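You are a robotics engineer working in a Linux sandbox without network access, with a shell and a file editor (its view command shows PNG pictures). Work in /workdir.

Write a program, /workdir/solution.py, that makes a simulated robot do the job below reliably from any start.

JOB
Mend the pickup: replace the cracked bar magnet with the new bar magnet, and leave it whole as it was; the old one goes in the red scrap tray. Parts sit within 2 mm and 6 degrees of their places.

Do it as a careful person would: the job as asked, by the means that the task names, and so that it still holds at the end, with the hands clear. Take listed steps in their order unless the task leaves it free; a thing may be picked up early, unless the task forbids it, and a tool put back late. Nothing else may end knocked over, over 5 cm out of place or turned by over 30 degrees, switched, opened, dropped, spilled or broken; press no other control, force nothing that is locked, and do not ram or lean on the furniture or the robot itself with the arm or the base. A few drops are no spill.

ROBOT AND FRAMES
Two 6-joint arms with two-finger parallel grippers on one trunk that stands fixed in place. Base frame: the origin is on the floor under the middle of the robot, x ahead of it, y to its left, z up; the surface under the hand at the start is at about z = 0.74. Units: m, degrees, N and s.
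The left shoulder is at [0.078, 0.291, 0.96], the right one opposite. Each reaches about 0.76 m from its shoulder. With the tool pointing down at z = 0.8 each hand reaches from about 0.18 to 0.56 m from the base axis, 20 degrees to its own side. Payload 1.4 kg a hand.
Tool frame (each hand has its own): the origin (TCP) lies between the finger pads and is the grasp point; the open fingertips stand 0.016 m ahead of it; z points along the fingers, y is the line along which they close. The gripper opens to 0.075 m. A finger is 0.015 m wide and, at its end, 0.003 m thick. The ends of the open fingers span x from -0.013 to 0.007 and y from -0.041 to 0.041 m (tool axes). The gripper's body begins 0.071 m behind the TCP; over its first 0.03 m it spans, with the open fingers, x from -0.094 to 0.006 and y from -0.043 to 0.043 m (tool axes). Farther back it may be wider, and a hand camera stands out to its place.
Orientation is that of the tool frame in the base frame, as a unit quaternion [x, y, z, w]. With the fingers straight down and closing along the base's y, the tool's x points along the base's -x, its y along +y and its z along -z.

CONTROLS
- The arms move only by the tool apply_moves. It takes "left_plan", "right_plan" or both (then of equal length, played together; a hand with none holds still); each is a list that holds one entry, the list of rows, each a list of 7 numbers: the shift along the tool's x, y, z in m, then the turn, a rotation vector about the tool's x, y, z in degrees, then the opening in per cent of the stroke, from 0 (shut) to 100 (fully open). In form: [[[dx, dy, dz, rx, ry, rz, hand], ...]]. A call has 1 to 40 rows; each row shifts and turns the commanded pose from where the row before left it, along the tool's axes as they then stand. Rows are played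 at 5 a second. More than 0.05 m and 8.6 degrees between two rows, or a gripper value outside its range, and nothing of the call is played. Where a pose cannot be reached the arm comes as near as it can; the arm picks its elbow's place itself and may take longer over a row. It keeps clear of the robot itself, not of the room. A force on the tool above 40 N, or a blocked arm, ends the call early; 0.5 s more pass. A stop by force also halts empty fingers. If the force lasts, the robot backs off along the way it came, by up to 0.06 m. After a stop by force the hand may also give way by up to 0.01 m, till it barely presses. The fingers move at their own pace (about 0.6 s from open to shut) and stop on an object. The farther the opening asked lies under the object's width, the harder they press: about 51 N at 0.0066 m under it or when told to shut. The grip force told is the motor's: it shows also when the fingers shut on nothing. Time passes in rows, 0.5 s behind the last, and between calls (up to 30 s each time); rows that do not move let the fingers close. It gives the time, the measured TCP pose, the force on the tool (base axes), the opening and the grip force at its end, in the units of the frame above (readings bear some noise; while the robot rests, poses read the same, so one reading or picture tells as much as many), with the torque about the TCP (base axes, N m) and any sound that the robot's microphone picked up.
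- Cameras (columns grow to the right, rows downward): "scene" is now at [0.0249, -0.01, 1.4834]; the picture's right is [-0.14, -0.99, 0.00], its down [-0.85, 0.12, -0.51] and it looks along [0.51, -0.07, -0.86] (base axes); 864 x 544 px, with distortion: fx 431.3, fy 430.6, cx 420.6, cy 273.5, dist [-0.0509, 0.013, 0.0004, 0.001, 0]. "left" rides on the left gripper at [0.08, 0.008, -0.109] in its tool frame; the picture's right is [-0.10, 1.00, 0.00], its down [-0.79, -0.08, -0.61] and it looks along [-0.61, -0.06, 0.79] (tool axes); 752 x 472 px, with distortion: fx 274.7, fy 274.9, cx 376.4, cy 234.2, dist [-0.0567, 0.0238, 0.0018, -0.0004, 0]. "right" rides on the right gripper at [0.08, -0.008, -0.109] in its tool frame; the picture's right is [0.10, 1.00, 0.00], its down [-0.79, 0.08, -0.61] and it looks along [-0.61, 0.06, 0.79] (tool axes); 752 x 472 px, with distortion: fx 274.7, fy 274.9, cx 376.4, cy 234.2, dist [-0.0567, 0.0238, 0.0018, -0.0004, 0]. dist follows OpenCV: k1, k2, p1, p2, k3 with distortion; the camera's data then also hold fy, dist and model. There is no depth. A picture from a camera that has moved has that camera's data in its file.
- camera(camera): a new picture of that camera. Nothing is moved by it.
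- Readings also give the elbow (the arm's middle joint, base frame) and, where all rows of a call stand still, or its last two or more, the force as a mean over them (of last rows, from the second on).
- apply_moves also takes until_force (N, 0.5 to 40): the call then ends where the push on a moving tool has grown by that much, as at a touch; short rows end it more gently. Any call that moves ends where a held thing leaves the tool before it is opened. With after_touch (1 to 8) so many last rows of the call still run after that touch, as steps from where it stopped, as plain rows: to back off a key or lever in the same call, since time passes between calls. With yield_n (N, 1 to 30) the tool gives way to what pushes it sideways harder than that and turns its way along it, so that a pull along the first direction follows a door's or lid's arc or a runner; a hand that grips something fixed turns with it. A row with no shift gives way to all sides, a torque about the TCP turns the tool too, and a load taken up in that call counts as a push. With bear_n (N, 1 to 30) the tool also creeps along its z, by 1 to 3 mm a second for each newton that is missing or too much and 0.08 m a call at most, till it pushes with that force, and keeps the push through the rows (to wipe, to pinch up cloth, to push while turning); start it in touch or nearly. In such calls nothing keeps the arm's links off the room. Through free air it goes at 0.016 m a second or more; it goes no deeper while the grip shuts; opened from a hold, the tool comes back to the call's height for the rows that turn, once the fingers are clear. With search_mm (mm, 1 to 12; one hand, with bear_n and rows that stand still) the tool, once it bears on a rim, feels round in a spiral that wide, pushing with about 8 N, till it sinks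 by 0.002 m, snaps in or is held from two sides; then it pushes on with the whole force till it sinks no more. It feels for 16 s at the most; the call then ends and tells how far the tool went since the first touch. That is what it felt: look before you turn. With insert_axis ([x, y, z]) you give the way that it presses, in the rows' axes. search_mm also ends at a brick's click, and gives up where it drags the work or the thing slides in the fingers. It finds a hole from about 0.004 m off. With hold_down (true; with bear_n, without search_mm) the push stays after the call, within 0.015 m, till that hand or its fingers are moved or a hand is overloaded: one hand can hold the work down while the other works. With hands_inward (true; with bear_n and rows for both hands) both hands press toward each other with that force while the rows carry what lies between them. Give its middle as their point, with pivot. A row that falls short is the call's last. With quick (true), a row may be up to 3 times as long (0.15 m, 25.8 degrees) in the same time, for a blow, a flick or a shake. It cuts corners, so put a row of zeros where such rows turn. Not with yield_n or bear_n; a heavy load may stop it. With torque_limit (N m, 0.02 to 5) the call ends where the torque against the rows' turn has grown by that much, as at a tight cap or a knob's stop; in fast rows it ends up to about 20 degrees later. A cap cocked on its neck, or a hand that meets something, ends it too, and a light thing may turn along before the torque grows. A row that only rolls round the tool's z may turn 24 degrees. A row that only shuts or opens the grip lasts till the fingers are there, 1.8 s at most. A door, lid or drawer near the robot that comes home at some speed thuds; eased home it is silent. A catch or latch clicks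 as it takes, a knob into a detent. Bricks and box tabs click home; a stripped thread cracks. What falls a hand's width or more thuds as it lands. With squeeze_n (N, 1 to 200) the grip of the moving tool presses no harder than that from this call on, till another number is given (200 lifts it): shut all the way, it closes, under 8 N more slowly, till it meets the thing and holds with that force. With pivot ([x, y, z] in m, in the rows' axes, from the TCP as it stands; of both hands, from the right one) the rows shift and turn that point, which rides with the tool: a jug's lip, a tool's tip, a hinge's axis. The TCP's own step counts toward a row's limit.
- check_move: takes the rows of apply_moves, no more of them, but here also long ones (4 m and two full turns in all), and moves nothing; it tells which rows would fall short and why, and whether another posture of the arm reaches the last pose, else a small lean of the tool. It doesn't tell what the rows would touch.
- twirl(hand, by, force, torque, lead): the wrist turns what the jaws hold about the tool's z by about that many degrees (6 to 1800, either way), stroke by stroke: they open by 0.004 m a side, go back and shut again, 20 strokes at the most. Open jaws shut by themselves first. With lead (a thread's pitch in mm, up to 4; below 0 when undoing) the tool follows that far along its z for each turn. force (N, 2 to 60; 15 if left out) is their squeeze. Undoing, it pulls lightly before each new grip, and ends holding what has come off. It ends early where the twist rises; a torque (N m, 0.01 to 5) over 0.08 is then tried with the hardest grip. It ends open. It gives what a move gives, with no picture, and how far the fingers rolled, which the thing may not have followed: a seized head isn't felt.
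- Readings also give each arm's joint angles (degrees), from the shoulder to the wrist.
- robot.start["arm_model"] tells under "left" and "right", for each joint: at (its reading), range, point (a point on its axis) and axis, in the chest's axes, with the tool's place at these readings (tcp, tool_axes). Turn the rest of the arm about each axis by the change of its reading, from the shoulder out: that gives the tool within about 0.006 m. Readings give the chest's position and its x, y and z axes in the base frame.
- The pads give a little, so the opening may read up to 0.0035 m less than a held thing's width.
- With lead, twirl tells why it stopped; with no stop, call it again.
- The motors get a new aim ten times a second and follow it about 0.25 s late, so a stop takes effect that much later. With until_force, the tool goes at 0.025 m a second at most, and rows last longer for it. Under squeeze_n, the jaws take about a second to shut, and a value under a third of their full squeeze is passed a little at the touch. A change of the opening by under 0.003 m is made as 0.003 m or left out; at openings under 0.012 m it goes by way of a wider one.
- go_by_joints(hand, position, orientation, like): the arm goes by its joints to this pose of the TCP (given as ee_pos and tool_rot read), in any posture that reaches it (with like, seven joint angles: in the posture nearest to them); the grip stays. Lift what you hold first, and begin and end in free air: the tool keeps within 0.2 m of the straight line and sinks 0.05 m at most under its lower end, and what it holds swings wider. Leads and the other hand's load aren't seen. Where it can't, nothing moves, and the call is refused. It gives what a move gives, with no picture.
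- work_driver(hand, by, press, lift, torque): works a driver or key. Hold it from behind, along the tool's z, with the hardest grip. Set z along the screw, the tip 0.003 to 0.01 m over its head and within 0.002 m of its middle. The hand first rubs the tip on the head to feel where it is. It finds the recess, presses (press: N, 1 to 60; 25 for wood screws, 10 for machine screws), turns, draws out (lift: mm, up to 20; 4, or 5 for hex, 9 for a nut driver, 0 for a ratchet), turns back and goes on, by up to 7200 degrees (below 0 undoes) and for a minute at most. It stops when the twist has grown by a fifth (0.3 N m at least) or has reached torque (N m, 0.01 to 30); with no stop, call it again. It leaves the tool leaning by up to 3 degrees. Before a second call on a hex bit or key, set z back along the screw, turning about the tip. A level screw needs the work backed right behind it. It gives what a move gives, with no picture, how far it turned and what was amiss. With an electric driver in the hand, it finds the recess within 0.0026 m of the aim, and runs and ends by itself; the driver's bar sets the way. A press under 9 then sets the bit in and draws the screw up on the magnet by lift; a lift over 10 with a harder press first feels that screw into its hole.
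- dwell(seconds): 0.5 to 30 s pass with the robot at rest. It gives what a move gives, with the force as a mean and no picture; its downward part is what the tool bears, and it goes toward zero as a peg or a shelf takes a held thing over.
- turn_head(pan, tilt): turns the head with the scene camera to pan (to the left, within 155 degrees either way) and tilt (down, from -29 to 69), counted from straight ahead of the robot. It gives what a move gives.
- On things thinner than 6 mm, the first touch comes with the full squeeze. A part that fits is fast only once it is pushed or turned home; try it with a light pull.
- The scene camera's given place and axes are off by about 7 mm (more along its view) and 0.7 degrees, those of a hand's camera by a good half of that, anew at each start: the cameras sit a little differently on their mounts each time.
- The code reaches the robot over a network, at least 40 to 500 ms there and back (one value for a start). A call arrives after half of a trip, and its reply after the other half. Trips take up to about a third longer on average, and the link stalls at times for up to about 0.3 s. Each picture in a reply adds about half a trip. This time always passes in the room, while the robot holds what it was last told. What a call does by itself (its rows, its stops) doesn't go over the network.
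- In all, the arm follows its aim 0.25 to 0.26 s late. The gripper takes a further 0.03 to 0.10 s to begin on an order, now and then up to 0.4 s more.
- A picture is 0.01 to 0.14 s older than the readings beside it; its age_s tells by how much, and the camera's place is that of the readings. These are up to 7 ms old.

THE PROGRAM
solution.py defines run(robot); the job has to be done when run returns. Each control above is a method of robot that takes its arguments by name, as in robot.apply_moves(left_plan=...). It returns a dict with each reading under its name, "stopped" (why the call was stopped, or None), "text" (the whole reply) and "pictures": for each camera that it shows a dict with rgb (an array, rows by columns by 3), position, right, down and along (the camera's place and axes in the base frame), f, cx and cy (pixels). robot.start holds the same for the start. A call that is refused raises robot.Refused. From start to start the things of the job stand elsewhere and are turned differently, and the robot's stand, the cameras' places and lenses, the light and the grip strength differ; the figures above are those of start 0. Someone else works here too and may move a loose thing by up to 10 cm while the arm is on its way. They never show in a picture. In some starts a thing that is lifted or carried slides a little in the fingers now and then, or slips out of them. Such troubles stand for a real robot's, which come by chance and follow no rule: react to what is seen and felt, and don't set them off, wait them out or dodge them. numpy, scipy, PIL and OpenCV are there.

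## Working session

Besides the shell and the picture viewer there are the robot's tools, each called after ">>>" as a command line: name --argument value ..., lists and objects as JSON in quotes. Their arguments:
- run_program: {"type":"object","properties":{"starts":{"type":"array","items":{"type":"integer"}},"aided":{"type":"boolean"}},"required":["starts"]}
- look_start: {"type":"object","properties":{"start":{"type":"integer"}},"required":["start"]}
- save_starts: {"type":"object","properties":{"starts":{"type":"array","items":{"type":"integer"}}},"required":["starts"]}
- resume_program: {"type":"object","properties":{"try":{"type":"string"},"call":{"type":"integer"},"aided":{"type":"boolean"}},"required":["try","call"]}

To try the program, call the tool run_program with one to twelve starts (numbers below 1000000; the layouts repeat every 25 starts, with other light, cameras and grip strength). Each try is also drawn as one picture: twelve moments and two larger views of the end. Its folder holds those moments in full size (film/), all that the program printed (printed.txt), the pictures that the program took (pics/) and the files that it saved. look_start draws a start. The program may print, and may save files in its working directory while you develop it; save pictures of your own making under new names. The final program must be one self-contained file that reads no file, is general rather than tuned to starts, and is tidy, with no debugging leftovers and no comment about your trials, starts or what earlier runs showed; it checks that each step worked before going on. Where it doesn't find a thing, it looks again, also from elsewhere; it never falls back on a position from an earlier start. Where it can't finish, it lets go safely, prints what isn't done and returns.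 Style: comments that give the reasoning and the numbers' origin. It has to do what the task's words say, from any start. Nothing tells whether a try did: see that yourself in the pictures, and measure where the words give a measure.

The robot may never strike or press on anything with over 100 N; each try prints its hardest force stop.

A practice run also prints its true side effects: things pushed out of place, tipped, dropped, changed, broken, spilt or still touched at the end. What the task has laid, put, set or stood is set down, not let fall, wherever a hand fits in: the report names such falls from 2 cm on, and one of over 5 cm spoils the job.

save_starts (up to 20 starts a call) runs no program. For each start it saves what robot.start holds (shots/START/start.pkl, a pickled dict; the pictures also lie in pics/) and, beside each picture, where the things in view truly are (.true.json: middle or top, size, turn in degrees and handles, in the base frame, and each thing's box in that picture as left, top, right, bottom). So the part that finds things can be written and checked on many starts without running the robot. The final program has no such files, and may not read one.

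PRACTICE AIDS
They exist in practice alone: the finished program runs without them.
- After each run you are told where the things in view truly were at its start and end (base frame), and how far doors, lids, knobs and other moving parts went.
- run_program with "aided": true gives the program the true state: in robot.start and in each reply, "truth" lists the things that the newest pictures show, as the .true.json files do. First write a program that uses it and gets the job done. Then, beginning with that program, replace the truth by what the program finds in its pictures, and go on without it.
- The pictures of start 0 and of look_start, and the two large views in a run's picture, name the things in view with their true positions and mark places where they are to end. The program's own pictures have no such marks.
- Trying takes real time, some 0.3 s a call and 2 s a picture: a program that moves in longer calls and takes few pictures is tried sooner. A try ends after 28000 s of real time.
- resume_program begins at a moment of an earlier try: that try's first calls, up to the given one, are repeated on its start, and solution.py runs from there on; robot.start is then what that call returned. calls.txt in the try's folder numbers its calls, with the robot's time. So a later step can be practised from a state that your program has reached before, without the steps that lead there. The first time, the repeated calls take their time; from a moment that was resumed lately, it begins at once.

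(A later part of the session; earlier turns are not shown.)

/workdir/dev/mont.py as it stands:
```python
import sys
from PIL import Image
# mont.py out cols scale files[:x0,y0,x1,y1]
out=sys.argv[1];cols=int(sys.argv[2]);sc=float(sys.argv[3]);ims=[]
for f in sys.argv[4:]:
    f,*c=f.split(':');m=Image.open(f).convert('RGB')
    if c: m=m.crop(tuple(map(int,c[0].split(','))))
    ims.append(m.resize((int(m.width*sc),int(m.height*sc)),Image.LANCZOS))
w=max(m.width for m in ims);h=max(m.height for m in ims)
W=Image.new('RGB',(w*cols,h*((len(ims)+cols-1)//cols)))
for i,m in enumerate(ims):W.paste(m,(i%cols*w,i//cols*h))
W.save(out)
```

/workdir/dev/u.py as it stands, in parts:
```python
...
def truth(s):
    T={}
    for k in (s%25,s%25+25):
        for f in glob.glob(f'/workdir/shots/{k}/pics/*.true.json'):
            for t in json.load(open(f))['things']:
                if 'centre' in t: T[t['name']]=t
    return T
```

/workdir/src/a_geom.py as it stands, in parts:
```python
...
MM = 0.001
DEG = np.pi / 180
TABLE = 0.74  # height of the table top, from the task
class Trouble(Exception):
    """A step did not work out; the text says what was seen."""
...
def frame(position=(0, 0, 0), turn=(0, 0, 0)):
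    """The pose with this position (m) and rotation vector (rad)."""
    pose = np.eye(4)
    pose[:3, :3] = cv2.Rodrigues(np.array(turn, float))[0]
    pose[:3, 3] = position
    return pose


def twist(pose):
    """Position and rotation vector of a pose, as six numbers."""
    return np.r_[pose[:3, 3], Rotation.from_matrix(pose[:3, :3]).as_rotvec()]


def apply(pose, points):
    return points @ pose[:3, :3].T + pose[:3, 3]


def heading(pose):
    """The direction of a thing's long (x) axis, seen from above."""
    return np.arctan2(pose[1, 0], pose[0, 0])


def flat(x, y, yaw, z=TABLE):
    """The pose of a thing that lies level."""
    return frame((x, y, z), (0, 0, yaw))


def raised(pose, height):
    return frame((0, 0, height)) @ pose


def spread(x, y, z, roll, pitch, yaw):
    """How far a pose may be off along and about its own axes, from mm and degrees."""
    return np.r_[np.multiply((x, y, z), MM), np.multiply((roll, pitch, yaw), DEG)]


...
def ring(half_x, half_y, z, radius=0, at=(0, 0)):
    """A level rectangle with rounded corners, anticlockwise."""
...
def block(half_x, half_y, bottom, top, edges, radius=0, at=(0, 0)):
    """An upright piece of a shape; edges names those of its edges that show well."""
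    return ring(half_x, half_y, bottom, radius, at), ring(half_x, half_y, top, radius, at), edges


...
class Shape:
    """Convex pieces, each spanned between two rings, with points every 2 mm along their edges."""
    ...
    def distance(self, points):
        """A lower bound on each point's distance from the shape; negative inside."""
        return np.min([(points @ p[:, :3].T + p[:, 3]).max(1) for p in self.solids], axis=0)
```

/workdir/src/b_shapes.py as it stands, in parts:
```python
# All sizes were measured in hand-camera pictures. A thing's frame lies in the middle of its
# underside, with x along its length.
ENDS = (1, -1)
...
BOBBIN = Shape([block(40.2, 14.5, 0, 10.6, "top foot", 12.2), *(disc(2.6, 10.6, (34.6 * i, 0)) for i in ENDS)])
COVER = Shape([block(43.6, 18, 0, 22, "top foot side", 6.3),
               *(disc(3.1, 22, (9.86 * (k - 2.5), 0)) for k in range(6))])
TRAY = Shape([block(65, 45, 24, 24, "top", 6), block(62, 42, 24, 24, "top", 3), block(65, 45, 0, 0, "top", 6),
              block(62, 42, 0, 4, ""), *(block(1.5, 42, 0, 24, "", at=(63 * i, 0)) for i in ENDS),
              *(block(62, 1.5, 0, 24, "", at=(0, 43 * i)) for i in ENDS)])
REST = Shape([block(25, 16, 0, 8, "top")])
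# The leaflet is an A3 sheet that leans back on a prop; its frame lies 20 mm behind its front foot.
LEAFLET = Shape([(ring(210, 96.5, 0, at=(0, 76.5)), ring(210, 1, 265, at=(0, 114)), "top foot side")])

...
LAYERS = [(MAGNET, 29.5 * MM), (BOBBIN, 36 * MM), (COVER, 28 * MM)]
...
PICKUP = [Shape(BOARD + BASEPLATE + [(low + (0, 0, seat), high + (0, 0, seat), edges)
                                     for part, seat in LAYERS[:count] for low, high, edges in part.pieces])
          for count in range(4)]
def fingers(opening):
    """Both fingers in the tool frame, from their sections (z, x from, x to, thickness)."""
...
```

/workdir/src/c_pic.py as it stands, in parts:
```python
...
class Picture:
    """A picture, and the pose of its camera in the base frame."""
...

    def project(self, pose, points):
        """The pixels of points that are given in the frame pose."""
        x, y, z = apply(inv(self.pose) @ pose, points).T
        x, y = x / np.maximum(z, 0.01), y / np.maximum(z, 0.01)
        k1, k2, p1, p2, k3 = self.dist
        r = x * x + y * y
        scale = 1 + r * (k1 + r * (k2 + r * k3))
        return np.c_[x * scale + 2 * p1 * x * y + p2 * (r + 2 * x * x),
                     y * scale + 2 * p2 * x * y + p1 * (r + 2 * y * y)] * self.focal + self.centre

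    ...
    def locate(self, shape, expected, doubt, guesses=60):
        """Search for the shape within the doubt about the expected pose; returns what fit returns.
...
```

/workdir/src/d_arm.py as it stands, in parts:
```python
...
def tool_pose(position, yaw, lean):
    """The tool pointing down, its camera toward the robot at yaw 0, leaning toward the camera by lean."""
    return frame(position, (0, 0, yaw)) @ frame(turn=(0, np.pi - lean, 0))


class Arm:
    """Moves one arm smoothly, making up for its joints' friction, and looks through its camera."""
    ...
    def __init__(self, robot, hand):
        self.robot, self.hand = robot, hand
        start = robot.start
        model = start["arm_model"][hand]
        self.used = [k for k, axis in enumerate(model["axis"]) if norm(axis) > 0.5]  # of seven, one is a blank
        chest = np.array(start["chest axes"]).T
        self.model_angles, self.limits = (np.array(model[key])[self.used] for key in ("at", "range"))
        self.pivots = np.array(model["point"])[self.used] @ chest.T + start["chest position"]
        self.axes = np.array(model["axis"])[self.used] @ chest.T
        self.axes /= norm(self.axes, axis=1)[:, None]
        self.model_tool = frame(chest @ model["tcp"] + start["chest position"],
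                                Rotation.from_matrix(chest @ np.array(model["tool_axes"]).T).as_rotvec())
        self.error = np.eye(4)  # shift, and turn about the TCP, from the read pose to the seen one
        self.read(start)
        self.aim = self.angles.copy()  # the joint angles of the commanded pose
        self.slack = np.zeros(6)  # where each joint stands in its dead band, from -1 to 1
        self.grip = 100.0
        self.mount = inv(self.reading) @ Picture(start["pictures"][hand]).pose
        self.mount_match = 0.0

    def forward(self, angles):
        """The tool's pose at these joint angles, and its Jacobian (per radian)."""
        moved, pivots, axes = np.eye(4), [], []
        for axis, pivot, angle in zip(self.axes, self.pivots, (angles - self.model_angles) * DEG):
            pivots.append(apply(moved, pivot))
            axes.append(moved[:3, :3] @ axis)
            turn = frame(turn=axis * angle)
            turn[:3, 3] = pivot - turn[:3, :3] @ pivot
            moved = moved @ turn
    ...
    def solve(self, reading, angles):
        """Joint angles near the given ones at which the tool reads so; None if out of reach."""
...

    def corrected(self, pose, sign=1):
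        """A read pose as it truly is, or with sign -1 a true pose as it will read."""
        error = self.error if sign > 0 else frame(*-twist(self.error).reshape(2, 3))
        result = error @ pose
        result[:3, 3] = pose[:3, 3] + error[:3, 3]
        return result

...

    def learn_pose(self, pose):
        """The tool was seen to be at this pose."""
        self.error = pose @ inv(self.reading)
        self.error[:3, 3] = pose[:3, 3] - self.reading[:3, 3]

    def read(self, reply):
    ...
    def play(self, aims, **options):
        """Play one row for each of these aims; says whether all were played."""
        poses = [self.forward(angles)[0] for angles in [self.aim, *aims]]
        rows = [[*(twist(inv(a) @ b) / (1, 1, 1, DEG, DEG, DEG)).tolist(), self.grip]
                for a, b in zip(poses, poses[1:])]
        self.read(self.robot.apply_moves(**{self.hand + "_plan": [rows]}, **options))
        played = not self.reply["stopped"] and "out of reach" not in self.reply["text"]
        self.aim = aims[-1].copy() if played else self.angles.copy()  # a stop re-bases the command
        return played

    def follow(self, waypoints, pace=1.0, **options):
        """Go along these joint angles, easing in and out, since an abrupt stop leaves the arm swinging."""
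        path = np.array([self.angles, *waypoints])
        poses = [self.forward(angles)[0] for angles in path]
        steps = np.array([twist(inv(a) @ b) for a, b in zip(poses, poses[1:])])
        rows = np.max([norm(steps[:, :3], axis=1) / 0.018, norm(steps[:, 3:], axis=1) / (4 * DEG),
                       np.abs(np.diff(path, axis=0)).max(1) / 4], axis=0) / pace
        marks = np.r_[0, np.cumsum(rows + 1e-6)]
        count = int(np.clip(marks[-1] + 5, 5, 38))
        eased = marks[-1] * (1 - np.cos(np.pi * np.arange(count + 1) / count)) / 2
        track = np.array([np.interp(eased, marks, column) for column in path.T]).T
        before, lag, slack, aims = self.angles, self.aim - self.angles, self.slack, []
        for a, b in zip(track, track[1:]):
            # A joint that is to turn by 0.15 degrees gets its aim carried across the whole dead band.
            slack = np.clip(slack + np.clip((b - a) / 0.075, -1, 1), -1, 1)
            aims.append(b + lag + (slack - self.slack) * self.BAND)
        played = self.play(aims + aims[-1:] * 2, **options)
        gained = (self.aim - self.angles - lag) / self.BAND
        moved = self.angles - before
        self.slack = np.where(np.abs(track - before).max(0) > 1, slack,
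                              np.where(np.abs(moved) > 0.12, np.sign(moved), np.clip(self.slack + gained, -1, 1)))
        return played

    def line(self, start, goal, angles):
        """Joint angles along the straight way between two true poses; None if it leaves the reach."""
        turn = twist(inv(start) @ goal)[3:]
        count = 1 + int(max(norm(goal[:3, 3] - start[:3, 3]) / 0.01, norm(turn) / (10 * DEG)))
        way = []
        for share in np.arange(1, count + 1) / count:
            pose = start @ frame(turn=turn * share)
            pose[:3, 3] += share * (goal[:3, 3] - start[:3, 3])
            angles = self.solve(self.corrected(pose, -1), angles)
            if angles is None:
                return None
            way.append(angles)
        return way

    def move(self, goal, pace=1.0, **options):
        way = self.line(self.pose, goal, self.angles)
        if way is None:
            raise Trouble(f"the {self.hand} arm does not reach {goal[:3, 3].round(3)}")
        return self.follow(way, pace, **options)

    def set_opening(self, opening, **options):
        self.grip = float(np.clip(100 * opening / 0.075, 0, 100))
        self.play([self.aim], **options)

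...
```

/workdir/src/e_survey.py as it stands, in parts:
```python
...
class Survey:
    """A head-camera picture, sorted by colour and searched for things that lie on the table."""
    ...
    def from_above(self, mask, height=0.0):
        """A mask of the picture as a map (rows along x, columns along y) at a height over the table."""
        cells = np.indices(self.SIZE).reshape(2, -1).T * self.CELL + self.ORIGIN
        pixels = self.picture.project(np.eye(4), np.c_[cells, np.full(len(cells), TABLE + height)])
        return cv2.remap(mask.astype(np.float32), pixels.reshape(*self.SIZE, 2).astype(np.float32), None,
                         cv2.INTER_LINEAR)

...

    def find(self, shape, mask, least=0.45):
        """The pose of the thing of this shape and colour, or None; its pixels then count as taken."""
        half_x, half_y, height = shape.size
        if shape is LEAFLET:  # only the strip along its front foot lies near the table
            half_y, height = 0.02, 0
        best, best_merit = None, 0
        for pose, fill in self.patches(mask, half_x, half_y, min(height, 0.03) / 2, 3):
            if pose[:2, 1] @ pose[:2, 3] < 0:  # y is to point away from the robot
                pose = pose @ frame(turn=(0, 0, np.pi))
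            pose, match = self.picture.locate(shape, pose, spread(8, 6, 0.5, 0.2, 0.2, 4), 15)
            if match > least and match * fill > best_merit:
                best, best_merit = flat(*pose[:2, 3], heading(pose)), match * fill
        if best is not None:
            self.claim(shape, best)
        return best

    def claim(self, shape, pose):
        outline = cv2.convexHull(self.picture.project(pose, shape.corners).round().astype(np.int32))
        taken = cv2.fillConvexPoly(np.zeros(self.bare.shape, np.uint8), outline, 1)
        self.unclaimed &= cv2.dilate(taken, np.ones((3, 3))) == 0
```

View /workdir/pics/m1.png

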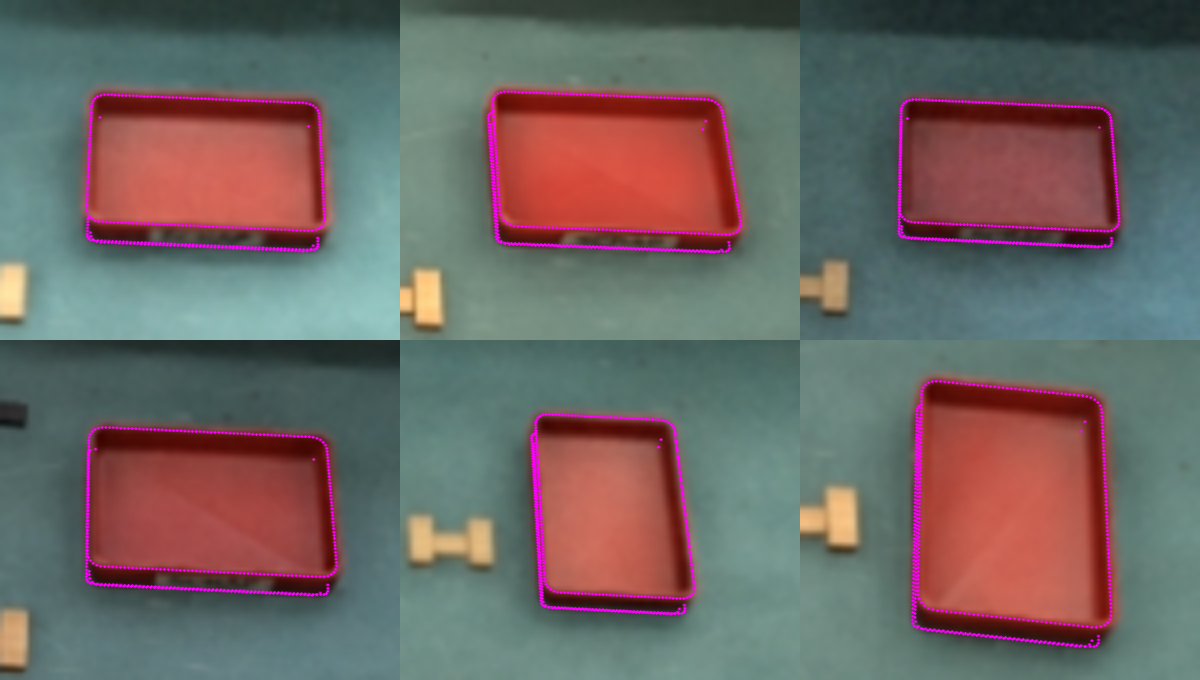

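```bash
cd /workdir; cat > dev/d11.py <<'E'
exec(open('/workdir/dev/u.py').read())
class Rb: pass
r=Rb();r.start=pickle.load(open('shots/0/start.pkl','rb'))
for h in('left','right'):
    A=Arm(r,h);print(apply(inv(A.model_tool),A.pivots)*1000,A.axes@A.model_tool[:3,:3],A.limits,A.model_angles,sep='\n')
t=time.time()
for k in range(50):A.solve(tool_pose((.5,-.1,.8),.5,.3),A.angles)
print((time.time()-t)/50);t=time.time()
for k in range(50):A.solve(tool_pose((.7,.1,.8),.5,.3),A.angles)
print((time.time()-t)/50)
E
python3 dev/d11.py; ls runs/007_start0/pics | tr '\n' ' '; ls runs/008_start0/pics | grep png| tr '\n' ' '; python3 dev/mont.py pics/m2.png 2 2.5 runs/010_start7/pics/$(ls runs/010_start7/pics | grep scene.png | tail -1):0,150,300,480 runs/010_start7/pics/$(ls runs/010_start7/pics | grep scene.png | tail -1):564,150,864,480
```

```text
[[234.86 137.11  52.26]
 [216.75 128.49  11.42]
 [180.97 113.58 -249.77]
 [-44.38   0.65 -240.30]
 [-79.32 -17.64 -166.30]
 [-44.02  -0.03 -131.00]]
[[  0.01  -0.01   1.00]
 [ -0.45   0.89   0.01]
 [ -0.45   0.89   0.01]
 [ -0.45   0.89   0.01]
 [ -0.89  -0.45  -0.00]
 [ -0.00  -0.00  -1.00]]
[[-148.00 173.00]
 [-88.00 118.00]
 [  2.00 175.00]
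 [-88.00  88.00]
 [  2.00 178.00]
 [-118.00 118.00]]
[ 26.76   8.25  97.50  74.09  90.59  26.60]
[[256.33 -170.33  46.65]
 [237.60 -159.82   6.52]
 [174.69 -125.48 -247.62]
 [-44.15  -0.32 -240.34]
 [-78.25  19.63 -166.34]
 [-43.96   0.00 -130.97]]
[[ -0.03   0.01  -1.00]
 [  0.50   0.87  -0.01]
 [  0.50   0.87  -0.01]
 [  0.50   0.87  -0.01]
 [  0.87  -0.50   0.00]
 [  0.00  -0.00   1.00]]
[[-148.00 173.00]
 [-88.00 118.00]
 [  2.00 175.00]
 [-88.00  88.00]
 [  2.00 178.00]
 [-118.00 118.00]]
[ 29.87  13.64  89.67  74.59  90.32  29.76]
0.0008917665481567383
0.0053838443756103515
000_left.json 000_left.png 000_right.json 000_right.png 000_scene.json 000_scene.png 006_left.json 006_left.png 009_left.json 009_left.png 011_left.json 011_left.png 013_left.json 013_left.png 018_left.json 018_left.png 025_left.json 025_left.png 029_left.json 029_left.png 032_left.json 032_left.png 036_left.json 036_left.png 039_left.json 039_left.png 043_left.json 043_left.png 000_left.png 000_right.png 000_scene.png 019_left.png 022_left.png 024_left.png 026_left.png 031_left.png 038_left.png 042_left.png 045_left.png 049_left.png 052_left.png 056_left.png 059_left.png 063_left.png 
```

View /workdir/pics/m2.png

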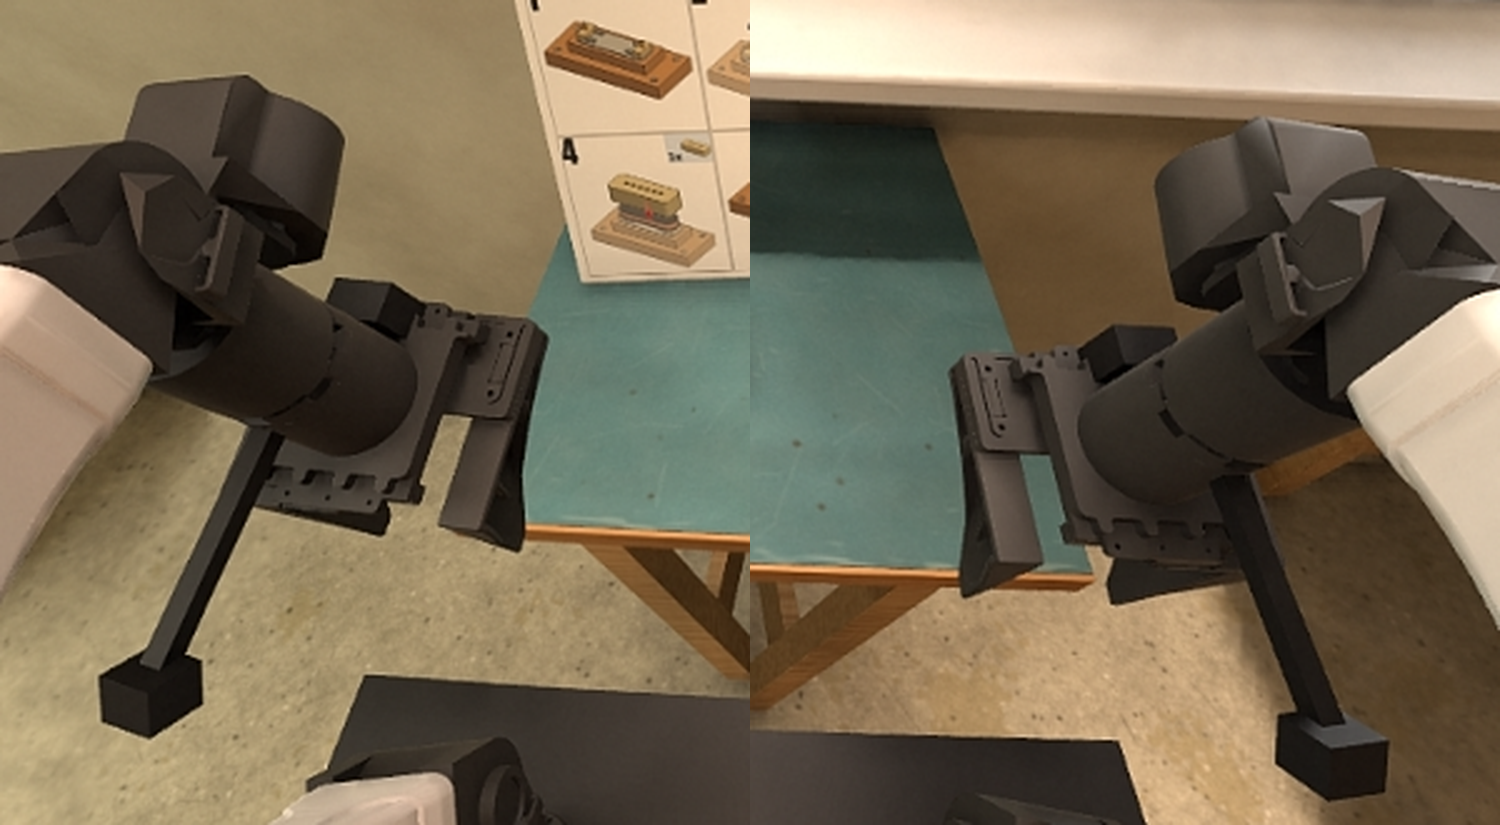

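```bash
cd /workdir; python3 - <<'E'
s=open('src/b_shapes.py').read()
a=s.index("TRAY = Shape");b=s.index("REST =")
s=s[:a]+'''TRAY = Shape([block(64.5, 44.3, 24, 24, "top", 8), block(62, 42, 0, 0, "top", 5), block(59.5, 39.5, 0, 4, "top", 3),
              *((ring(1, 39, 0, at=(60.7 * i, 0)), ring(1, 40, 24, at=(63.3 * i, 0)), "") for i in ENDS),  # walls
              *((ring(59, 1, 0, at=(0, 40.7 * i)), ring(60, 1, 24, at=(0, 43.1 * i)), "") for i in ENDS)])
'''+s[b:]
s=s.replace("(ring(210, 96.5, 0, at=(0, 76.5)), ring(210, 1, 265, at=(0, 114))","(ring(211, 96.5, 0, at=(0, 76.5)), ring(211, 1, 261, at=(0, 133))")
s+='''def whole_hand(opening):
    """The fingers with their carriers, the gripper's body, the wrist and the camera, in the tool frame."""
    edges = "top foot side"
    return Shape([*fingers(opening).pieces, block(38, opening / MM / 2 + 38, -71, -52, edges, at=(-31, 0)),
                  block(50, 43, -135, -71, edges, at=(-44, 0)), block(80, 80, -270, -135, edges, 80, (-44, 0)),
                  block(20, 24, -130, -90, edges, at=(82, 0))])


'''
open('src/b_shapes.py','w').write(s)

s=open('src/d_arm.py').read()
s=s.replace('''        self.slack = np.zeros(6)  # where''','''        self.lag = np.zeros(6)  # by how much the aim leads the joints in free air
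        self.slack = np.zeros(6)  # where''')
s=s.replace('''        self.mount = inv(self.reading) @ Picture(start["pictures"][hand]).pose
        self.mount_match = 0.0
''','''        self.mount = inv(self.reading) @ Picture(start["pictures"][hand]).pose
        self.mount_match = 0.0
        self.find_mount(start["pictures"][hand])

    def find_mount(self, data):
        """The camera sits some millimetres off its given place; the fingers in its picture tell where."""
        picture = Picture(data, self.mount)
        seen, match = picture.locate(fingers(self.opening), np.eye(4), spread(4, 4, 4, 0.4, 0.4, 0.4), 45)
        if match > self.mount_match:
            self.mount, self.mount_match = inv(seen) @ self.mount, match
''')
s=s.replace('''    def corrected(self, pose, sign=1):''','''    def reach(self, pose):
        """Joint angles for this true pose, from the elbow-up posture; None if out of reach."""
        return self.solve(self.corrected(pose, -1), np.array([0.0, 20, 90, 60, 90, 0]))

    def corrected(self, pose, sign=1):''')
a=s.index("    def follow(");b=s.index("    def line(")
s=s[:a]+'''    def follow(self, waypoints, contact=False, lead=1.0):
        """Go along these joint angles, easing in and out, since an abrupt stop leaves the arm swinging.

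        With contact, what the arm falls short by is put down to a touch and not to its own sag."""
        path = np.array([self.angles, *waypoints])
        poses = [self.forward(angles)[0] for angles in path]
        steps = np.array([twist(inv(a) @ b) for a, b in zip(poses, poses[1:])])
        rows = np.max([norm(steps[:, :3], axis=1) / 0.018, norm(steps[:, 3:], axis=1) / (4 * DEG),
                       np.abs(np.diff(path, axis=0)).max(1) / 4], axis=0)
        marks = np.r_[0, np.cumsum(rows + 1e-6)]
        count = int(np.clip(marks[-1] + 5, 5, 38))
        eased = marks[-1] * (1 - np.cos(np.pi * np.arange(count + 1) / count)) / 2
        track = np.array([np.interp(eased, marks, column) for column in path.T]).T
        before, slack, aims = self.angles, self.slack, []
        for a, b in zip(track, track[1:]):
            # A joint that is to turn by 0.15 degrees gets its aim carried across the whole dead band.
            slack = np.clip(slack + np.clip((b - a) / 0.075, -1, 1), -1, 1)
            aims.append(b + self.lag + (slack - self.slack) * self.BAND * lead)
        self.play(aims + aims[-1:] * 2)
        lag = aims[-1] - track[-1] if contact else self.aim - self.angles
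        within = np.clip(self.slack + (lag - self.lag) / (self.BAND * lead), -1, 1)
        moved = self.angles - before
        self.slack = np.where((np.abs(track - before).max(0) > 1) | contact, slack,
                              np.where(np.abs(moved) > 0.12, np.sign(moved), within))
        self.lag = lag

'''+s[b:]
a=s.index("        played = not self.reply");b=s.index("    def follow(")
s=s[:a]+'''        self.aim = aims[-1].copy()
        if self.reply["stopped"] or "out of reach" in self.reply["text"]:
            self.aim = self.angles + self.lag  # the robot has given up the rest of the command
            raise Trouble(f"the {self.hand} arm stopped: {self.reply['stopped'] or 'out of reach'}")

'''+s[b:]
s=s.replace('"""Play one row for each of these aims; says whether all were played."""','"""Play one row for each of these aims."""')
a=s.index("    def move(");b=s.index("    def set_opening(")
s=s[:a]+'''    def move(self, goal, contact=False):
        way = self.line(self.pose, goal, self.angles)
        if way is None:
            raise Trouble(f"the {self.hand} arm does not reach {goal[:3, 3].round(3)}")
        self.follow(way, contact)

    def nudge(self, goal, contact=False):
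        """A small, exact step, for which the two stickiest joints stand still and the tool may tilt a little."""
        pose, jacobian = self.forward(self.angles)
        goal = self.corrected(goal, -1)
        weight = np.array([1, 1, 0.5, 0.02, 0.02, 0.06])
        miss = np.r_[goal[:3, 3] - pose[:3, 3], twist(goal @ inv(pose))[3:]] * weight
        jacobian = jacobian * weight[:, None]
        step = np.linalg.solve(jacobian.T @ jacobian + np.diag([1e-6, 1, 1e-6, 1e-6, 1, 1e-4]), jacobian.T @ miss)
        self.follow([self.angles + step / DEG], contact, lead=0.5)

    def touch(self, goal, depth):
        """Sink to the goal, and up to depth past it, until something bears the hand.

        The force readings drown in friction, but the soft arm shows a touch by falling short."""
        for past in np.arange(4 * MM, depth + 5 * MM, 4 * MM):
            self.nudge(raised(goal, -past), contact=True)
            if self.pose[2, 3] - goal[2, 3] + past > 3.5 * MM:
                return
        raise Trouble(f"the {self.hand} hand felt nothing under it")

    def relax(self):
        """Stop pressing: aim at where the hand is."""
        self.follow([self.angles], contact=True)

'''+s[b:]
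open('src/d_arm.py','w').write(s)

s=open('src/e_survey.py').read()
s=s.replace('''        if shape is LEAFLET:  # only the strip along its front foot lies near the table
            half_y, height = 0.02, 0
''','''        doubt = spread(8, 6, 0.5, 0.2, 0.2, 4)
        if shape is LEAFLET:  # only the strip along its front foot lies near the table
            half_y, height, doubt = 0.02, 0, spread(12, 12, 5, 0.4, 0.4, 2)
''').replace("locate(shape, pose, spread(8, 6, 0.5, 0.2, 0.2, 4), 15)","locate(shape, pose, doubt, 30)").replace("least=0.45","least=0.55")
open('src/e_survey.py','w').write(s)
E
cat > src/f_bench.py <<'E'
# ---------------------------------------------------------------- what is where, and how to get at it

CRACKED, NEW = "cracked magnet", "new magnet"
SHAPES = {"leaflet": LEAFLET, "tray": TRAY, "rest": REST, "cover": COVER, "bobbin": BOBBIN,
          CRACKED: MAGNET, NEW: MAGNET}


class Grasp:
    """One way to hold a part: with which arm, and the tool's pose in the part's frame."""

    # How high over a part's underside the fingertips stay; for the thin magnet they go right down.
    TIPS = {MAGNET: 0, BOBBIN: 2 * MM, COVER: 6 * MM}

    def __init__(self, arm, shape, quarter, lean):
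        self.arm, self.shape, self.lean, self.by_ends = arm, shape, lean, quarter % 2 == 1
        # A fingertip's lowest corner lies 16 mm ahead of the TCP and 6.4 mm toward the camera.
        height = self.TIPS[shape] + 16 * MM * np.cos(lean) + 6.4 * MM * np.sin(lean)
        self.pose = frame(turn=(0, 0, quarter * np.pi / 2)) @ tool_pose((-10 * MM * np.sin(lean), 0, height), 0, lean)
        self.width = 2 * shape.size[0 if self.by_ends else 1]
        # Round the magnet the fingers open only so far that their tips stay over the 30 mm baseplate.
        self.opening = self.width + (9 if shape is MAGNET else 14) * MM
        self.outline = whole_hand(self.opening).points[::4]


class Bench:
    """The places of all things, and plans to move a part among them."""

    def __init__(self, arms):
        self.arms = arms
        self.place = {}
        self.seated = [CRACKED, "bobbin", "cover"]  # the parts in the pickup, from the bottom up
        self.room = None  # a map of how far the bare table reaches round each spot
        self.grasps = {shape: [Grasp(arm, shape, quarter, lean * DEG) for arm in arms
                               for quarter in range(0, 4, 1 if shape is MAGNET else 2) for lean in range(10, 31, 5)]
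                       for shape, _ in LAYERS}

    def shape(self, name):
        return PICKUP[len(self.seated)] if name == "pickup" else SHAPES[name]

    def seat(self, name):
        return raised(self.place["pickup"], dict(LAYERS)[SHAPES[name]])

    def in_tray(self, pose):
        return bool((np.abs((inv(self.place["tray"]) @ pose)[:2, 3]) < TRAY.size[:2]).all())

    def over_pickup(self, pose):
        return bool((np.abs((inv(self.place["pickup"]) @ pose)[:2, 3]) < PICKUP[0].size[:2]).all())

    def others(self, *names):
        """The shape and pose of each thing but the named ones; seated parts count with the pickup."""
        return [(self.shape(name), pose) for name, pose in self.place.items()
                if name not in names and name not in self.seated]

    def gap(self, points, *names):
        """The least distance of these points from the things but the named ones."""
        return min(shape.distance(apply(inv(pose), points)).min() for shape, pose in self.others(*names))

    def effort(self, name, grasp, pose):
        """How awkward it is to take or leave the part at this pose; infinite if it cannot be done."""
        tool = pose @ grasp.pose
        angles = grasp.arm.reach(tool)
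        nested = self.over_pickup(pose)
        if angles is None or (nested and grasp.by_ends):
            return np.inf
        spare = np.abs(grasp.arm.limits - angles[:, None]).min()
        outline = apply(tool, grasp.outline)
        gap = self.gap(outline[outline[:, 2] > pose[2, 3] + 4 * MM], name, "pickup" if nested else name)
        # The hand's seen pose may yet differ by some degrees and millimetres from the planned one.
        if spare < 8 or angles[2] < 30 or gap < 5 * MM:
            return np.inf
        # An elbow that is bent by less than 55 degrees moves the hand unevenly.
        return (grasp.lean / (10 * DEG) + max(0, 55 - angles[2]) / 4 + max(0, 20 - spare) / 4
                + max(0, 0.02 - gap) / (3 * MM) + 3 * grasp.by_ends)

    def options(self, name, poses, grasps=None):
        """For each grasp that serves at one of these poses: the least effort, and that pose."""
        found = {}
        for grasp in self.grasps[SHAPES[name]] if grasps is None else grasps:
            effort, pose = min(((self.effort(name, grasp, pose), pose) for pose in poses), key=lambda e: e[0])
            if effort < np.inf:
                found[grasp] = effort, pose
        return found

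    def free_spots(self, name, near, yaw, count):
        """Poses on the table that leave room for the fingers round the part, the nearest first."""
        shape = SHAPES[name]
        rim = apply(frame(turn=(0, 0, yaw)), ring(*shape.size[:2] / MM, 3, shape.size[1] / MM))
        rim = np.r_[rim, (rim + np.roll(rim, 1, 0)) / 2]
        cells = np.argwhere(self.room[::10, ::10] > 0.04) * 10 * Survey.CELL + Survey.ORIGIN
        found = []
        for x, y in cells[norm(cells - near, axis=1).argsort()]:
            points = rim + (x, y, TABLE)
            room = self.room[tuple(((points[:, :2] - Survey.ORIGIN) / Survey.CELL).astype(int).T)]
            if room.min() > 0.03 and self.gap(points, name) > 0.035:
                found.append(flat(x, y, yaw))
                if len(found) == count:
                    break
        return found

    def plan(self, name, target):
        """The grasp and the goal for moving a part to the "pickup", the "tray" or the "table".

        Where no grasp serves at both ends, the goal is a spot on the table from which one does."""
        pose = self.place[name]
        if target == "pickup":  # only the magnet is the same either way round
            goals = [self.seat(name) @ frame(turn=(0, 0, a)) for a in ((0, np.pi) if name == NEW else (0,))]
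        elif target == "tray":
            goals = [raised(self.place["tray"], 4 * MM) @ frame(turn=(0, 0, a)) for a in np.arange(8) * np.pi / 4]
        else:
            goals = self.free_spots(name, pose[:2, 3], heading(pose), 20)
        takes = self.options(name, [pose])
        plans = [(takes[grasp][0] + effort, grasp, goal)
                 for grasp, (effort, goal) in self.options(name, goals, takes).items()]
        if takes and not any(effort < 14 for effort, _, _ in plans):
            plans += self.relays(name, takes, self.options(name, goals))
        if not plans:
            raise Trouble(f"neither hand can bring the {name} to the {target}")
        return min(plans, key=lambda plan: plan[0])[1:]

    def relays(self, name, takes, leaves):
        """Plans that lay the part down on the way, where both arms reach well, to take it anew."""
        takes, leaves = ({grasp: options[grasp][0] for grasp in sorted(options, key=lambda g: options[g][0])[:8]}
                         for options in (takes, leaves))
        plans = []
        for yaw in np.arange(8) * np.pi / 4:
            for spot in self.free_spots(name, np.array([0.4, 0.0]), yaw, 4):
                there = self.options(name, [spot], {*takes, *leaves})
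                onward = min((leaves[grasp] + there[grasp][0] for grasp in leaves if grasp in there), default=None)
                plans += [(takes[grasp] + there[grasp][0] + onward, grasp, spot)
                          for grasp in takes if grasp in there and onward is not None]
        return plans

    def route(self, arm, goal, outline, *names):
        """The ways up, across and down to the goal, as low as the things in between allow."""
        for height in np.arange(0.02, 0.25, 0.01):
            start, end = (raised(pose, max(0, TABLE + height - apply(pose, outline)[:, 2].min()))
                          for pose in (arm.pose, goal))
            up, last = arm.line(arm.pose, start, arm.angles), arm.reach(end)
            down = None if up is None or last is None else arm.line(end, goal, last)
            if down is None:
                continue
            across = np.linspace(up[-1], last, 2 + int(np.abs(last - up[-1]).max() / 2))
            swept = np.vstack([apply(arm.corrected(arm.forward(angles)[0]), outline) for angles in across])
            # On its way the arm strays by up to about a centimetre.
            if swept[:, 2].min() > TABLE + 0.015 and self.gap(swept[swept[:, 2] < TABLE + 0.3], *names) > 0.015:
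                return [way for way in (up, across, down) if len(way) > 1]
        raise Trouble(f"there is no clear way for the {arm.hand} hand")


E
cat > src/g_job.py <<'E'
# ---------------------------------------------------------------- the job

SQUEEZE = 20  # N: holds the cover against its snap, and is gentle on the winding and the cracked magnet
FAR = spread(10, 10, 8, 2.5, 2.5, 3)  # how far a thing may be from where a hand expects it after a long move
NEAR = spread(2.5, 2.5, 2.5, 1, 1, 1)  # and after a short one


class Job:
    def __init__(self, robot):
        self.robot = robot
        self.arms = [Arm(robot, "left"), Arm(robot, "right")]
        self.bench = Bench(self.arms)
        self.held = None  # the name of the part in a hand, its grasp, and its pose in the tool frame

    # ------------------------------------------------------------ getting about

    @staticmethod
    def aside(arm):
        """Where an arm is out of the head's view of the table, and out of the other arm's way."""
        return tool_pose((0.21, 0.33 if arm.hand == "left" else -0.33, 1.0), 0, 10 * DEG)

    def withdraw(self, arm):
        if norm((inv(self.aside(arm)) @ arm.pose)[:3, 3]) > 0.05:
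            self.travel(arm, self.aside(arm))

    def travel(self, arm, goal):
        outline, names = whole_hand(arm.opening).points[::4], []
        if self.held:
            name, _, hold = self.held
            outline, names = np.r_[outline, apply(hold, SHAPES[name].points[::2])], [name]
        for way in self.bench.route(arm, goal, outline, *names):
            arm.follow(way)

    # ------------------------------------------------------------ looking

    def head_views(self):
        """Surveys of the table: straight on, and then from other angles for as long as they are asked for."""
        for pan, tilt in [(3, 56), (15, 50), (-12, 62)]:
            self.robot.turn_head(pan=pan, tilt=tilt)
            view = Survey(Picture(self.robot.camera(camera="scene")["pictures"]["scene"]))
            for arm in self.arms:
                view.claim(whole_hand(arm.opening + 0.03), arm.pose)
            yield view

    def survey(self):
        """Find all things with the head's camera."""
        bench = self.bench
        for view in self.head_views():
            found = {}
            if "pickup" in bench.place:  # its board is screwed to the table
                view.claim(bench.shape("pickup"), bench.place["pickup"])
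            else:
                found["pickup"] = view.find(bench.shape("pickup"), view.other & ~view.red)
            for name, mask in [("leaflet", view.other), ("tray", view.red), ("rest", view.pale),
                               ("cover", view.pale), ("bobbin", view.dark), (NEW, view.dark), (CRACKED, view.dark)]:
                if name not in bench.seated and not (name == CRACKED and self.scrapped()):
                    found[name] = view.find(SHAPES[name], mask)
            for name, pose in found.items():
                if pose is not None:
                    if name in bench.place and pose[:2, 0] @ bench.place[name][:2, 0] < 0 and name != "leaflet":
                        pose = pose @ frame(turn=(0, 0, np.pi))
                    bench.place[name] = pose
            bare = cv2.morphologyEx(view.from_above(view.bare), cv2.MORPH_CLOSE, np.ones((4, 4))) > 0.5
            bench.room = cv2.distanceTransform(np.pad(bare, 1).astype(np.uint8), cv2.DIST_L2, 5)[1:-1, 1:-1] * view.CELL
            missing = [name for name, pose in found.items() if pose is None]
            if not missing:
                for name in bench.seated:
                    bench.place[name] = bench.seat(name)
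                return
        raise Trouble("the head's camera does not find the " + ", ".join(missing))

    def scrapped(self):
        return CRACKED in self.bench.place and self.bench.in_tray(self.bench.place[CRACKED])

    def sight(self, arm, picture, name, doubt, least=0.5):
        """Find a thing that lies level in a hand's picture, and learn from it how the hand truly stands."""
        expected = self.bench.place[name]
        pose, match = picture.locate(self.bench.shape(name), expected, doubt, 120 if doubt[0] > 5 * MM else 20)
        if match < least:
            raise Trouble(f"the {arm.hand} hand does not see the {name} where it was")
        if name != "pickup":  # only the pickup is fixed
            self.bench.place[name] = flat(*pose[:2, 3], heading(pose), expected[2, 3])
        arm.learn_pose(self.bench.place[name] @ inv(pose) @ arm.pose)
        picture.move(arm.pose @ arm.mount)

    def see_held(self, arm):
        """A picture from the hand that holds a part, with the part's place in the fingers measured anew."""
        name, grasp, _ = self.held
        picture = arm.look()
        # Flat pads leave a part free only to slide along them and to turn about their common axis.
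        doubt = spread(0.4, 3, 2.5, 4, 0.5, 0.5) if grasp.by_ends else spread(4, 0.4, 2.5, 0.5, 4, 0.5)
        pose, match = picture.locate(grasp.shape, arm.pose @ inv(grasp.pose), doubt, 45)
        if match < 0.4 or abs(arm.opening - grasp.width) > 4 * MM:
            raise Trouble(f"the {name} is not in the fingers as it should be")
        self.held = name, grasp, inv(arm.pose) @ pose
        picture.in_front.append((grasp.shape, pose, 1 * MM))
        return picture

    # ------------------------------------------------------------ fine work

    @staticmethod
    def steer(arm, look, height, aside, above):
        """Bring the hand to a height over the pose that look() gives, to within so much aside and above."""
        for _ in range(12):
            goal = look()
            miss = goal[:3, 3] + (0, 0, height) - arm.pose[:3, 3]
            turn = twist(goal @ inv(arm.pose))[3:]
            # A turn about the upright counts by what it does to a part's ends, 30 mm out.
            if norm(miss[:2]) + 0.03 * abs(turn[2]) < aside and abs(miss[2]) < above and norm(turn) < 3 * DEG:
                return goal
            if norm(miss) > 0.015 or norm(turn) > 3 * DEG:
                arm.move(raised(goal, height))
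            else:
                arm.nudge(raised(goal, height))
        raise Trouble(f"the {arm.hand} hand does not settle over its goal")

    def pick(self, name, grasp):
        arm, bench = grasp.arm, self.bench
        mark = "pickup" if name in bench.seated else name

        def look(doubt=NEAR):
            self.sight(arm, arm.look(), mark, doubt)
            return bench.place[name] @ grasp.pose

        clear = grasp.shape.size[2] - Grasp.TIPS[grasp.shape]  # so far up, the fingertips pass over the part
        arm.set_opening(grasp.opening)
        self.travel(arm, raised(bench.place[name] @ grasp.pose, clear + 0.045))
        arm.move(raised(look(FAR), clear + 0.012))
        goal = self.steer(arm, look, clear + 4 * MM, 2 * MM, 5 * MM)
        if grasp.shape is MAGNET:
            arm.touch(self.steer(arm, look, 4 * MM, 1.6 * MM, 3.5 * MM), 8 * MM)
        else:
            arm.nudge(goal)
            self.steer(arm, look, 0, 2 * MM, 2 * MM)
        arm.set_opening(0, squeeze_n=SQUEEZE)
        arm.relax()
        if abs(arm.opening - grasp.width) > 4 * MM:
            raise Trouble(f"the fingers missed the {name}")
        self.held = name, grasp, inv(grasp.pose)
        if name in bench.seated:
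            bench.seated.remove(name)
        # Straight up until the part is over the pins, 44 mm high; from the table, just off it.
        arm.move(raised(arm.pose, max(0.02, TABLE + 0.06 - bench.place[name][2, 3] if mark == "pickup" else 0)))
        self.see_held(arm)

    def let_go(self):
        name, grasp, hold = self.held
        arm = grasp.arm
        arm.relax()
        self.bench.place[name] = arm.pose @ hold
        arm.set_opening(grasp.opening)
        self.held = None

    def lay_down(self, goal):
        """Set the held part down on the table or in the tray."""
        name, grasp, _ = self.held
        arm, bench = grasp.arm, self.bench
        if bench.in_tray(goal):
            within = inv(bench.place["tray"]) @ goal
            self.travel(arm, raised(goal, 0.045) @ inv(self.held[2]))
            self.sight(arm, self.see_held(arm), "tray", FAR)
            goal = bench.place["tray"] @ within
            arm.move(raised(goal, 0.015) @ inv(self.held[2]))
        else:
            self.travel(arm, raised(goal, 0.02) @ inv(self.held[2]))
            self.see_held(arm)
        arm.nudge(raised(goal, 6 * MM) @ inv(self.held[2]))
        arm.touch(goal @ inv(self.held[2]), 0.02)
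        self.let_go()
        pose = bench.place[name]
        bench.place[name] = flat(*pose[:2, 3], heading(pose), goal[2, 3])
        arm.move(raised(arm.pose, grasp.shape.size[2] + 0.02))
        self.sight(arm, arm.look(), name, FAR)

    def insert(self, seat):
        """Lower the held part into its seat in the pickup."""
        name, grasp, _ = self.held
        arm, bench = grasp.arm, self.bench

        def look(doubt=NEAR):
            self.sight(arm, self.see_held(arm), "pickup", doubt)
            return seat @ inv(self.held[2])

        # How high over its seat a part first meets what guides it: the spacers, the pins, the bobbin.
        entry = {MAGNET: 6.5 * MM, BOBBIN: 8 * MM, COVER: 18.6 * MM}[grasp.shape]
        self.travel(arm, raised(seat, entry + 0.03) @ inv(self.held[2]))
        arm.move(raised(look(FAR), entry + 0.012))
        self.steer(arm, look, entry + 5 * MM, 1.5 * MM, 4 * MM)
        for _ in range(5):
            goal = self.steer(arm, look, entry + 2.5 * MM, 0.7 * MM, 1.8 * MM)
            arm.touch(goal, 8 * MM)
            look()
            heights = self.heights(name, arm.pose @ self.held[2])
            if heights.max() < (6 * MM if name == "cover" else 2.4 * MM):
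                break
            arm.nudge(raised(arm.pose, entry + 3 * MM - heights.min()))
        else:
            raise Trouble(f"the {name} does not go into its seat")
        if name == "cover":
            self.press_home(arm)
        self.let_go()
        bench.seated.append(name)
        bench.place[name] = seat
        arm.move(raised(arm.pose, grasp.shape.size[2] + 0.02))
        self.sight(arm, arm.look(), "pickup", NEAR * 2)

    def heights(self, name, pose):
        """How high the corners of a part's underside are over its seat."""
        corners = ring(*SHAPES[name].size[:2] / MM, 0)
        return apply(inv(self.bench.seat(name)) @ pose, corners)[:, 2]

    def press_home(self, arm):
        down = (inv(arm.pose)[:3, :3] @ (0, 0, -1)).tolist()
        arm.play([arm.aim] * 20, bear_n=10, insert_axis=down)

    # ------------------------------------------------------------ the order of work

    def next_step(self):
        """The part to move next and where to, or None when all is done."""
        seated, whole = self.bench.seated, [NEW, "bobbin", "cover"]
        if seated != whole[:len(seated)]:
            return seated[-1], "tray" if seated[-1] == CRACKED else "table"
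        if not self.scrapped():
            return CRACKED, "tray"
        return (whole[len(seated)], "pickup") if seated != whole else None

    def begin(self):
        """Take the arms aside, survey the table, and learn from the first pictures how the hands stand."""
        pictures = [Picture(self.robot.start["pictures"][arm.hand], arm.pose @ arm.mount) for arm in self.arms]
        starts = [arm.reading for arm in self.arms]
        for arm in self.arms:
            arm.follow([arm.reach(self.aside(arm))])
        self.survey()
        for arm, picture, start in zip(self.arms, pictures, starts):
            picture.in_front = [(fingers(arm.opening), start, 2 * MM)]
            pose, match = picture.locate(PICKUP[3], self.bench.place["pickup"], spread(20, 20, 20, 3.5, 3.5, 3.5), 120)
            if match > 0.6:
                arm.learn_pose(self.bench.place["pickup"] @ inv(pose) @ start, start)

    def work(self):
        self.begin()
        while step := self.next_step():
            name, target = step
            grasp, goal = self.bench.plan(name, target)
            for arm in self.arms:
                if arm is not grasp.arm:
                    self.withdraw(arm)
            self.pick(name, grasp)
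            if self.bench.over_pickup(goal):
                self.insert(goal)
            else:
                self.lay_down(goal)
        for arm in self.arms:
            self.withdraw(arm)


def run(robot):
    Job(robot).work()
E
python3 - <<'E'
s=open('/workdir/src/d_arm.py').read()
s=s.replace('''    def learn_pose(self, pose):
        """The tool was seen to be at this pose."""
        self.error = pose @ inv(self.reading)
        self.error[:3, 3] = pose[:3, 3] - self.reading[:3, 3]''','''    def learn_pose(self, pose, reading=None):
        """The tool was seen to be at this pose, at its present reading or at an earlier one."""
        reading = self.reading if reading is None else reading
        self.error = pose @ inv(reading)
        self.error[:3, 3] = pose[:3, 3] - reading[:3, 3]''')
open('/workdir/src/d_arm.py','w').write(s)
s=open('/workdir/src/c_pic.py').read()
s=s.replace('''    def project(self, pose, points):''','''    def move(self, pose):
        """The camera turned out to be at this pose; what is in front of it goes along."""
        self.in_front = [(shape, pose @ inv(self.pose) @ place, margin) for shape, place, margin in self.in_front]
        self.pose = pose

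    def project(self, pose, points):''',1)
open('/workdir/src/c_pic.py','w').write(s)
E
cat > dev/p1.py <<'E'
# offline planning for all layouts
exec(open('/workdir/dev/u.py').read())
class Rb: pass
r=Rb();r.start=pickle.load(open('shots/0/start.pkl','rb'))
arms=[Arm(r,'left'),Arm(r,'right')];B=Bench(arms)
N={'pickup cover':'pickup','pickup leaflet':'leaflet','red scrap tray':'tray','magnet rest':'rest','new bar magnet':NEW}
for s in map(int,sys.argv[1:]) if sys.argv[1:] else range(25):
    T=truth(s);B.seated=[CRACKED,'bobbin','cover'];B.place={N[n]:flat(*t['centre'][:2],t['yaw']*DEG) for n,t in T.items() if n in N}
    if 'leaflet' in B.place:B.place['leaflet']=B.place['leaflet']@frame((0,-.0765,0))
    for n in B.seated:B.place[n]=B.seat(n)
    c=np.indices(Survey.SIZE).reshape(2,-1).T*Survey.CELL+Survey.ORIGIN;q=apply(inv(B.place['pickup']),np.c_[c,0*c[:,0]])
    B.room=np.minimum(np.minimum(q[:,1]+.19,.3-q[:,1]),.5-np.abs(q[:,0]-.1)).reshape(Survey.SIZE).clip(0)
    J=Job.__new__(Job);J.bench=B;o='';t0=time.time()
    for k in range(12):
        st=J.next_step()
        if not st:break
        g,G=B.plan(*st);n=st[0]
        o+=' |%s %s%d%s e%.0f+%.0f'%(n[:3],g.arm.hand[0],round(g.lean/DEG),'E'*g.by_ends,B.effort(n,g,B.place[n]),B.effort(n,g,G))
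        if n in B.seated:B.seated.remove(n)
        B.place[n]=G
        if B.over_pickup(G):B.seated.append(n)
        elif not B.in_tray(G):o+=' (%.2f,%.2f,%d)'%(*G[:2,3],round(heading(G)/DEG))
    print(s,o,'%.0fs'%(time.time()-t0),flush=True)
E
python3 dev/p1.py
```

```text
0  |cov l10 e1+1 (0.39,0.14,-90) |bob l10 e1+1 (0.49,0.24,-90) |cra l10 e1+1 (0.35,-0.06,-90) |cra r10 e1+6 |new l10 e1+1 |bob l10 e1+1 |cov l10 e1+1 5sTraceback (most recent call last):
  File "/workdir/dev/p1.py", line 17, in <module>
    g,G=B.plan(*st);n=st[0]
        ~~~~~~^^^^^
  File "/workdir/src/f_bench.py", line 117, in plan
    raise Trouble(f"neither hand can bring the {name} to the {target}")
Trouble: neither hand can bring the cracked magnet to the tray
```

```bash
cd /workdir; sed -i 's/block(59.5, 39.5, 0, 4, "top", 3)/block(59.5, 39.5, 4, 4, "top", 3)/' src/b_shapes.py; python3 dev/p1.py
```

```text
0  |cov l10 e1+1 (0.39,0.14,-90) |bob l10 e1+1 (0.49,0.24,-90) |cra r30 e7+3 |new l10 e1+1 |bob l10 e1+1 |cov l10 e1+1 2s
1  |cov l10 e1+1 (0.45,0.22,-90) |bob l10 e1+1 (0.45,0.34,-90) |cra l30 e3+10 |new l10 e4+1 |bob l10 e1+1 |cov l10 e1+1 2sTraceback (most recent call last):
  File "/workdir/dev/p1.py", line 17, in <module>
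    g,G=B.plan(*st);n=st[0]
        ~~~~~~^^^^^
  File "/workdir/src/f_bench.py", line 117, in plan
    raise Trouble(f"neither hand can bring the {name} to the {target}")
Trouble: neither hand can bring the bobbin to the table
```

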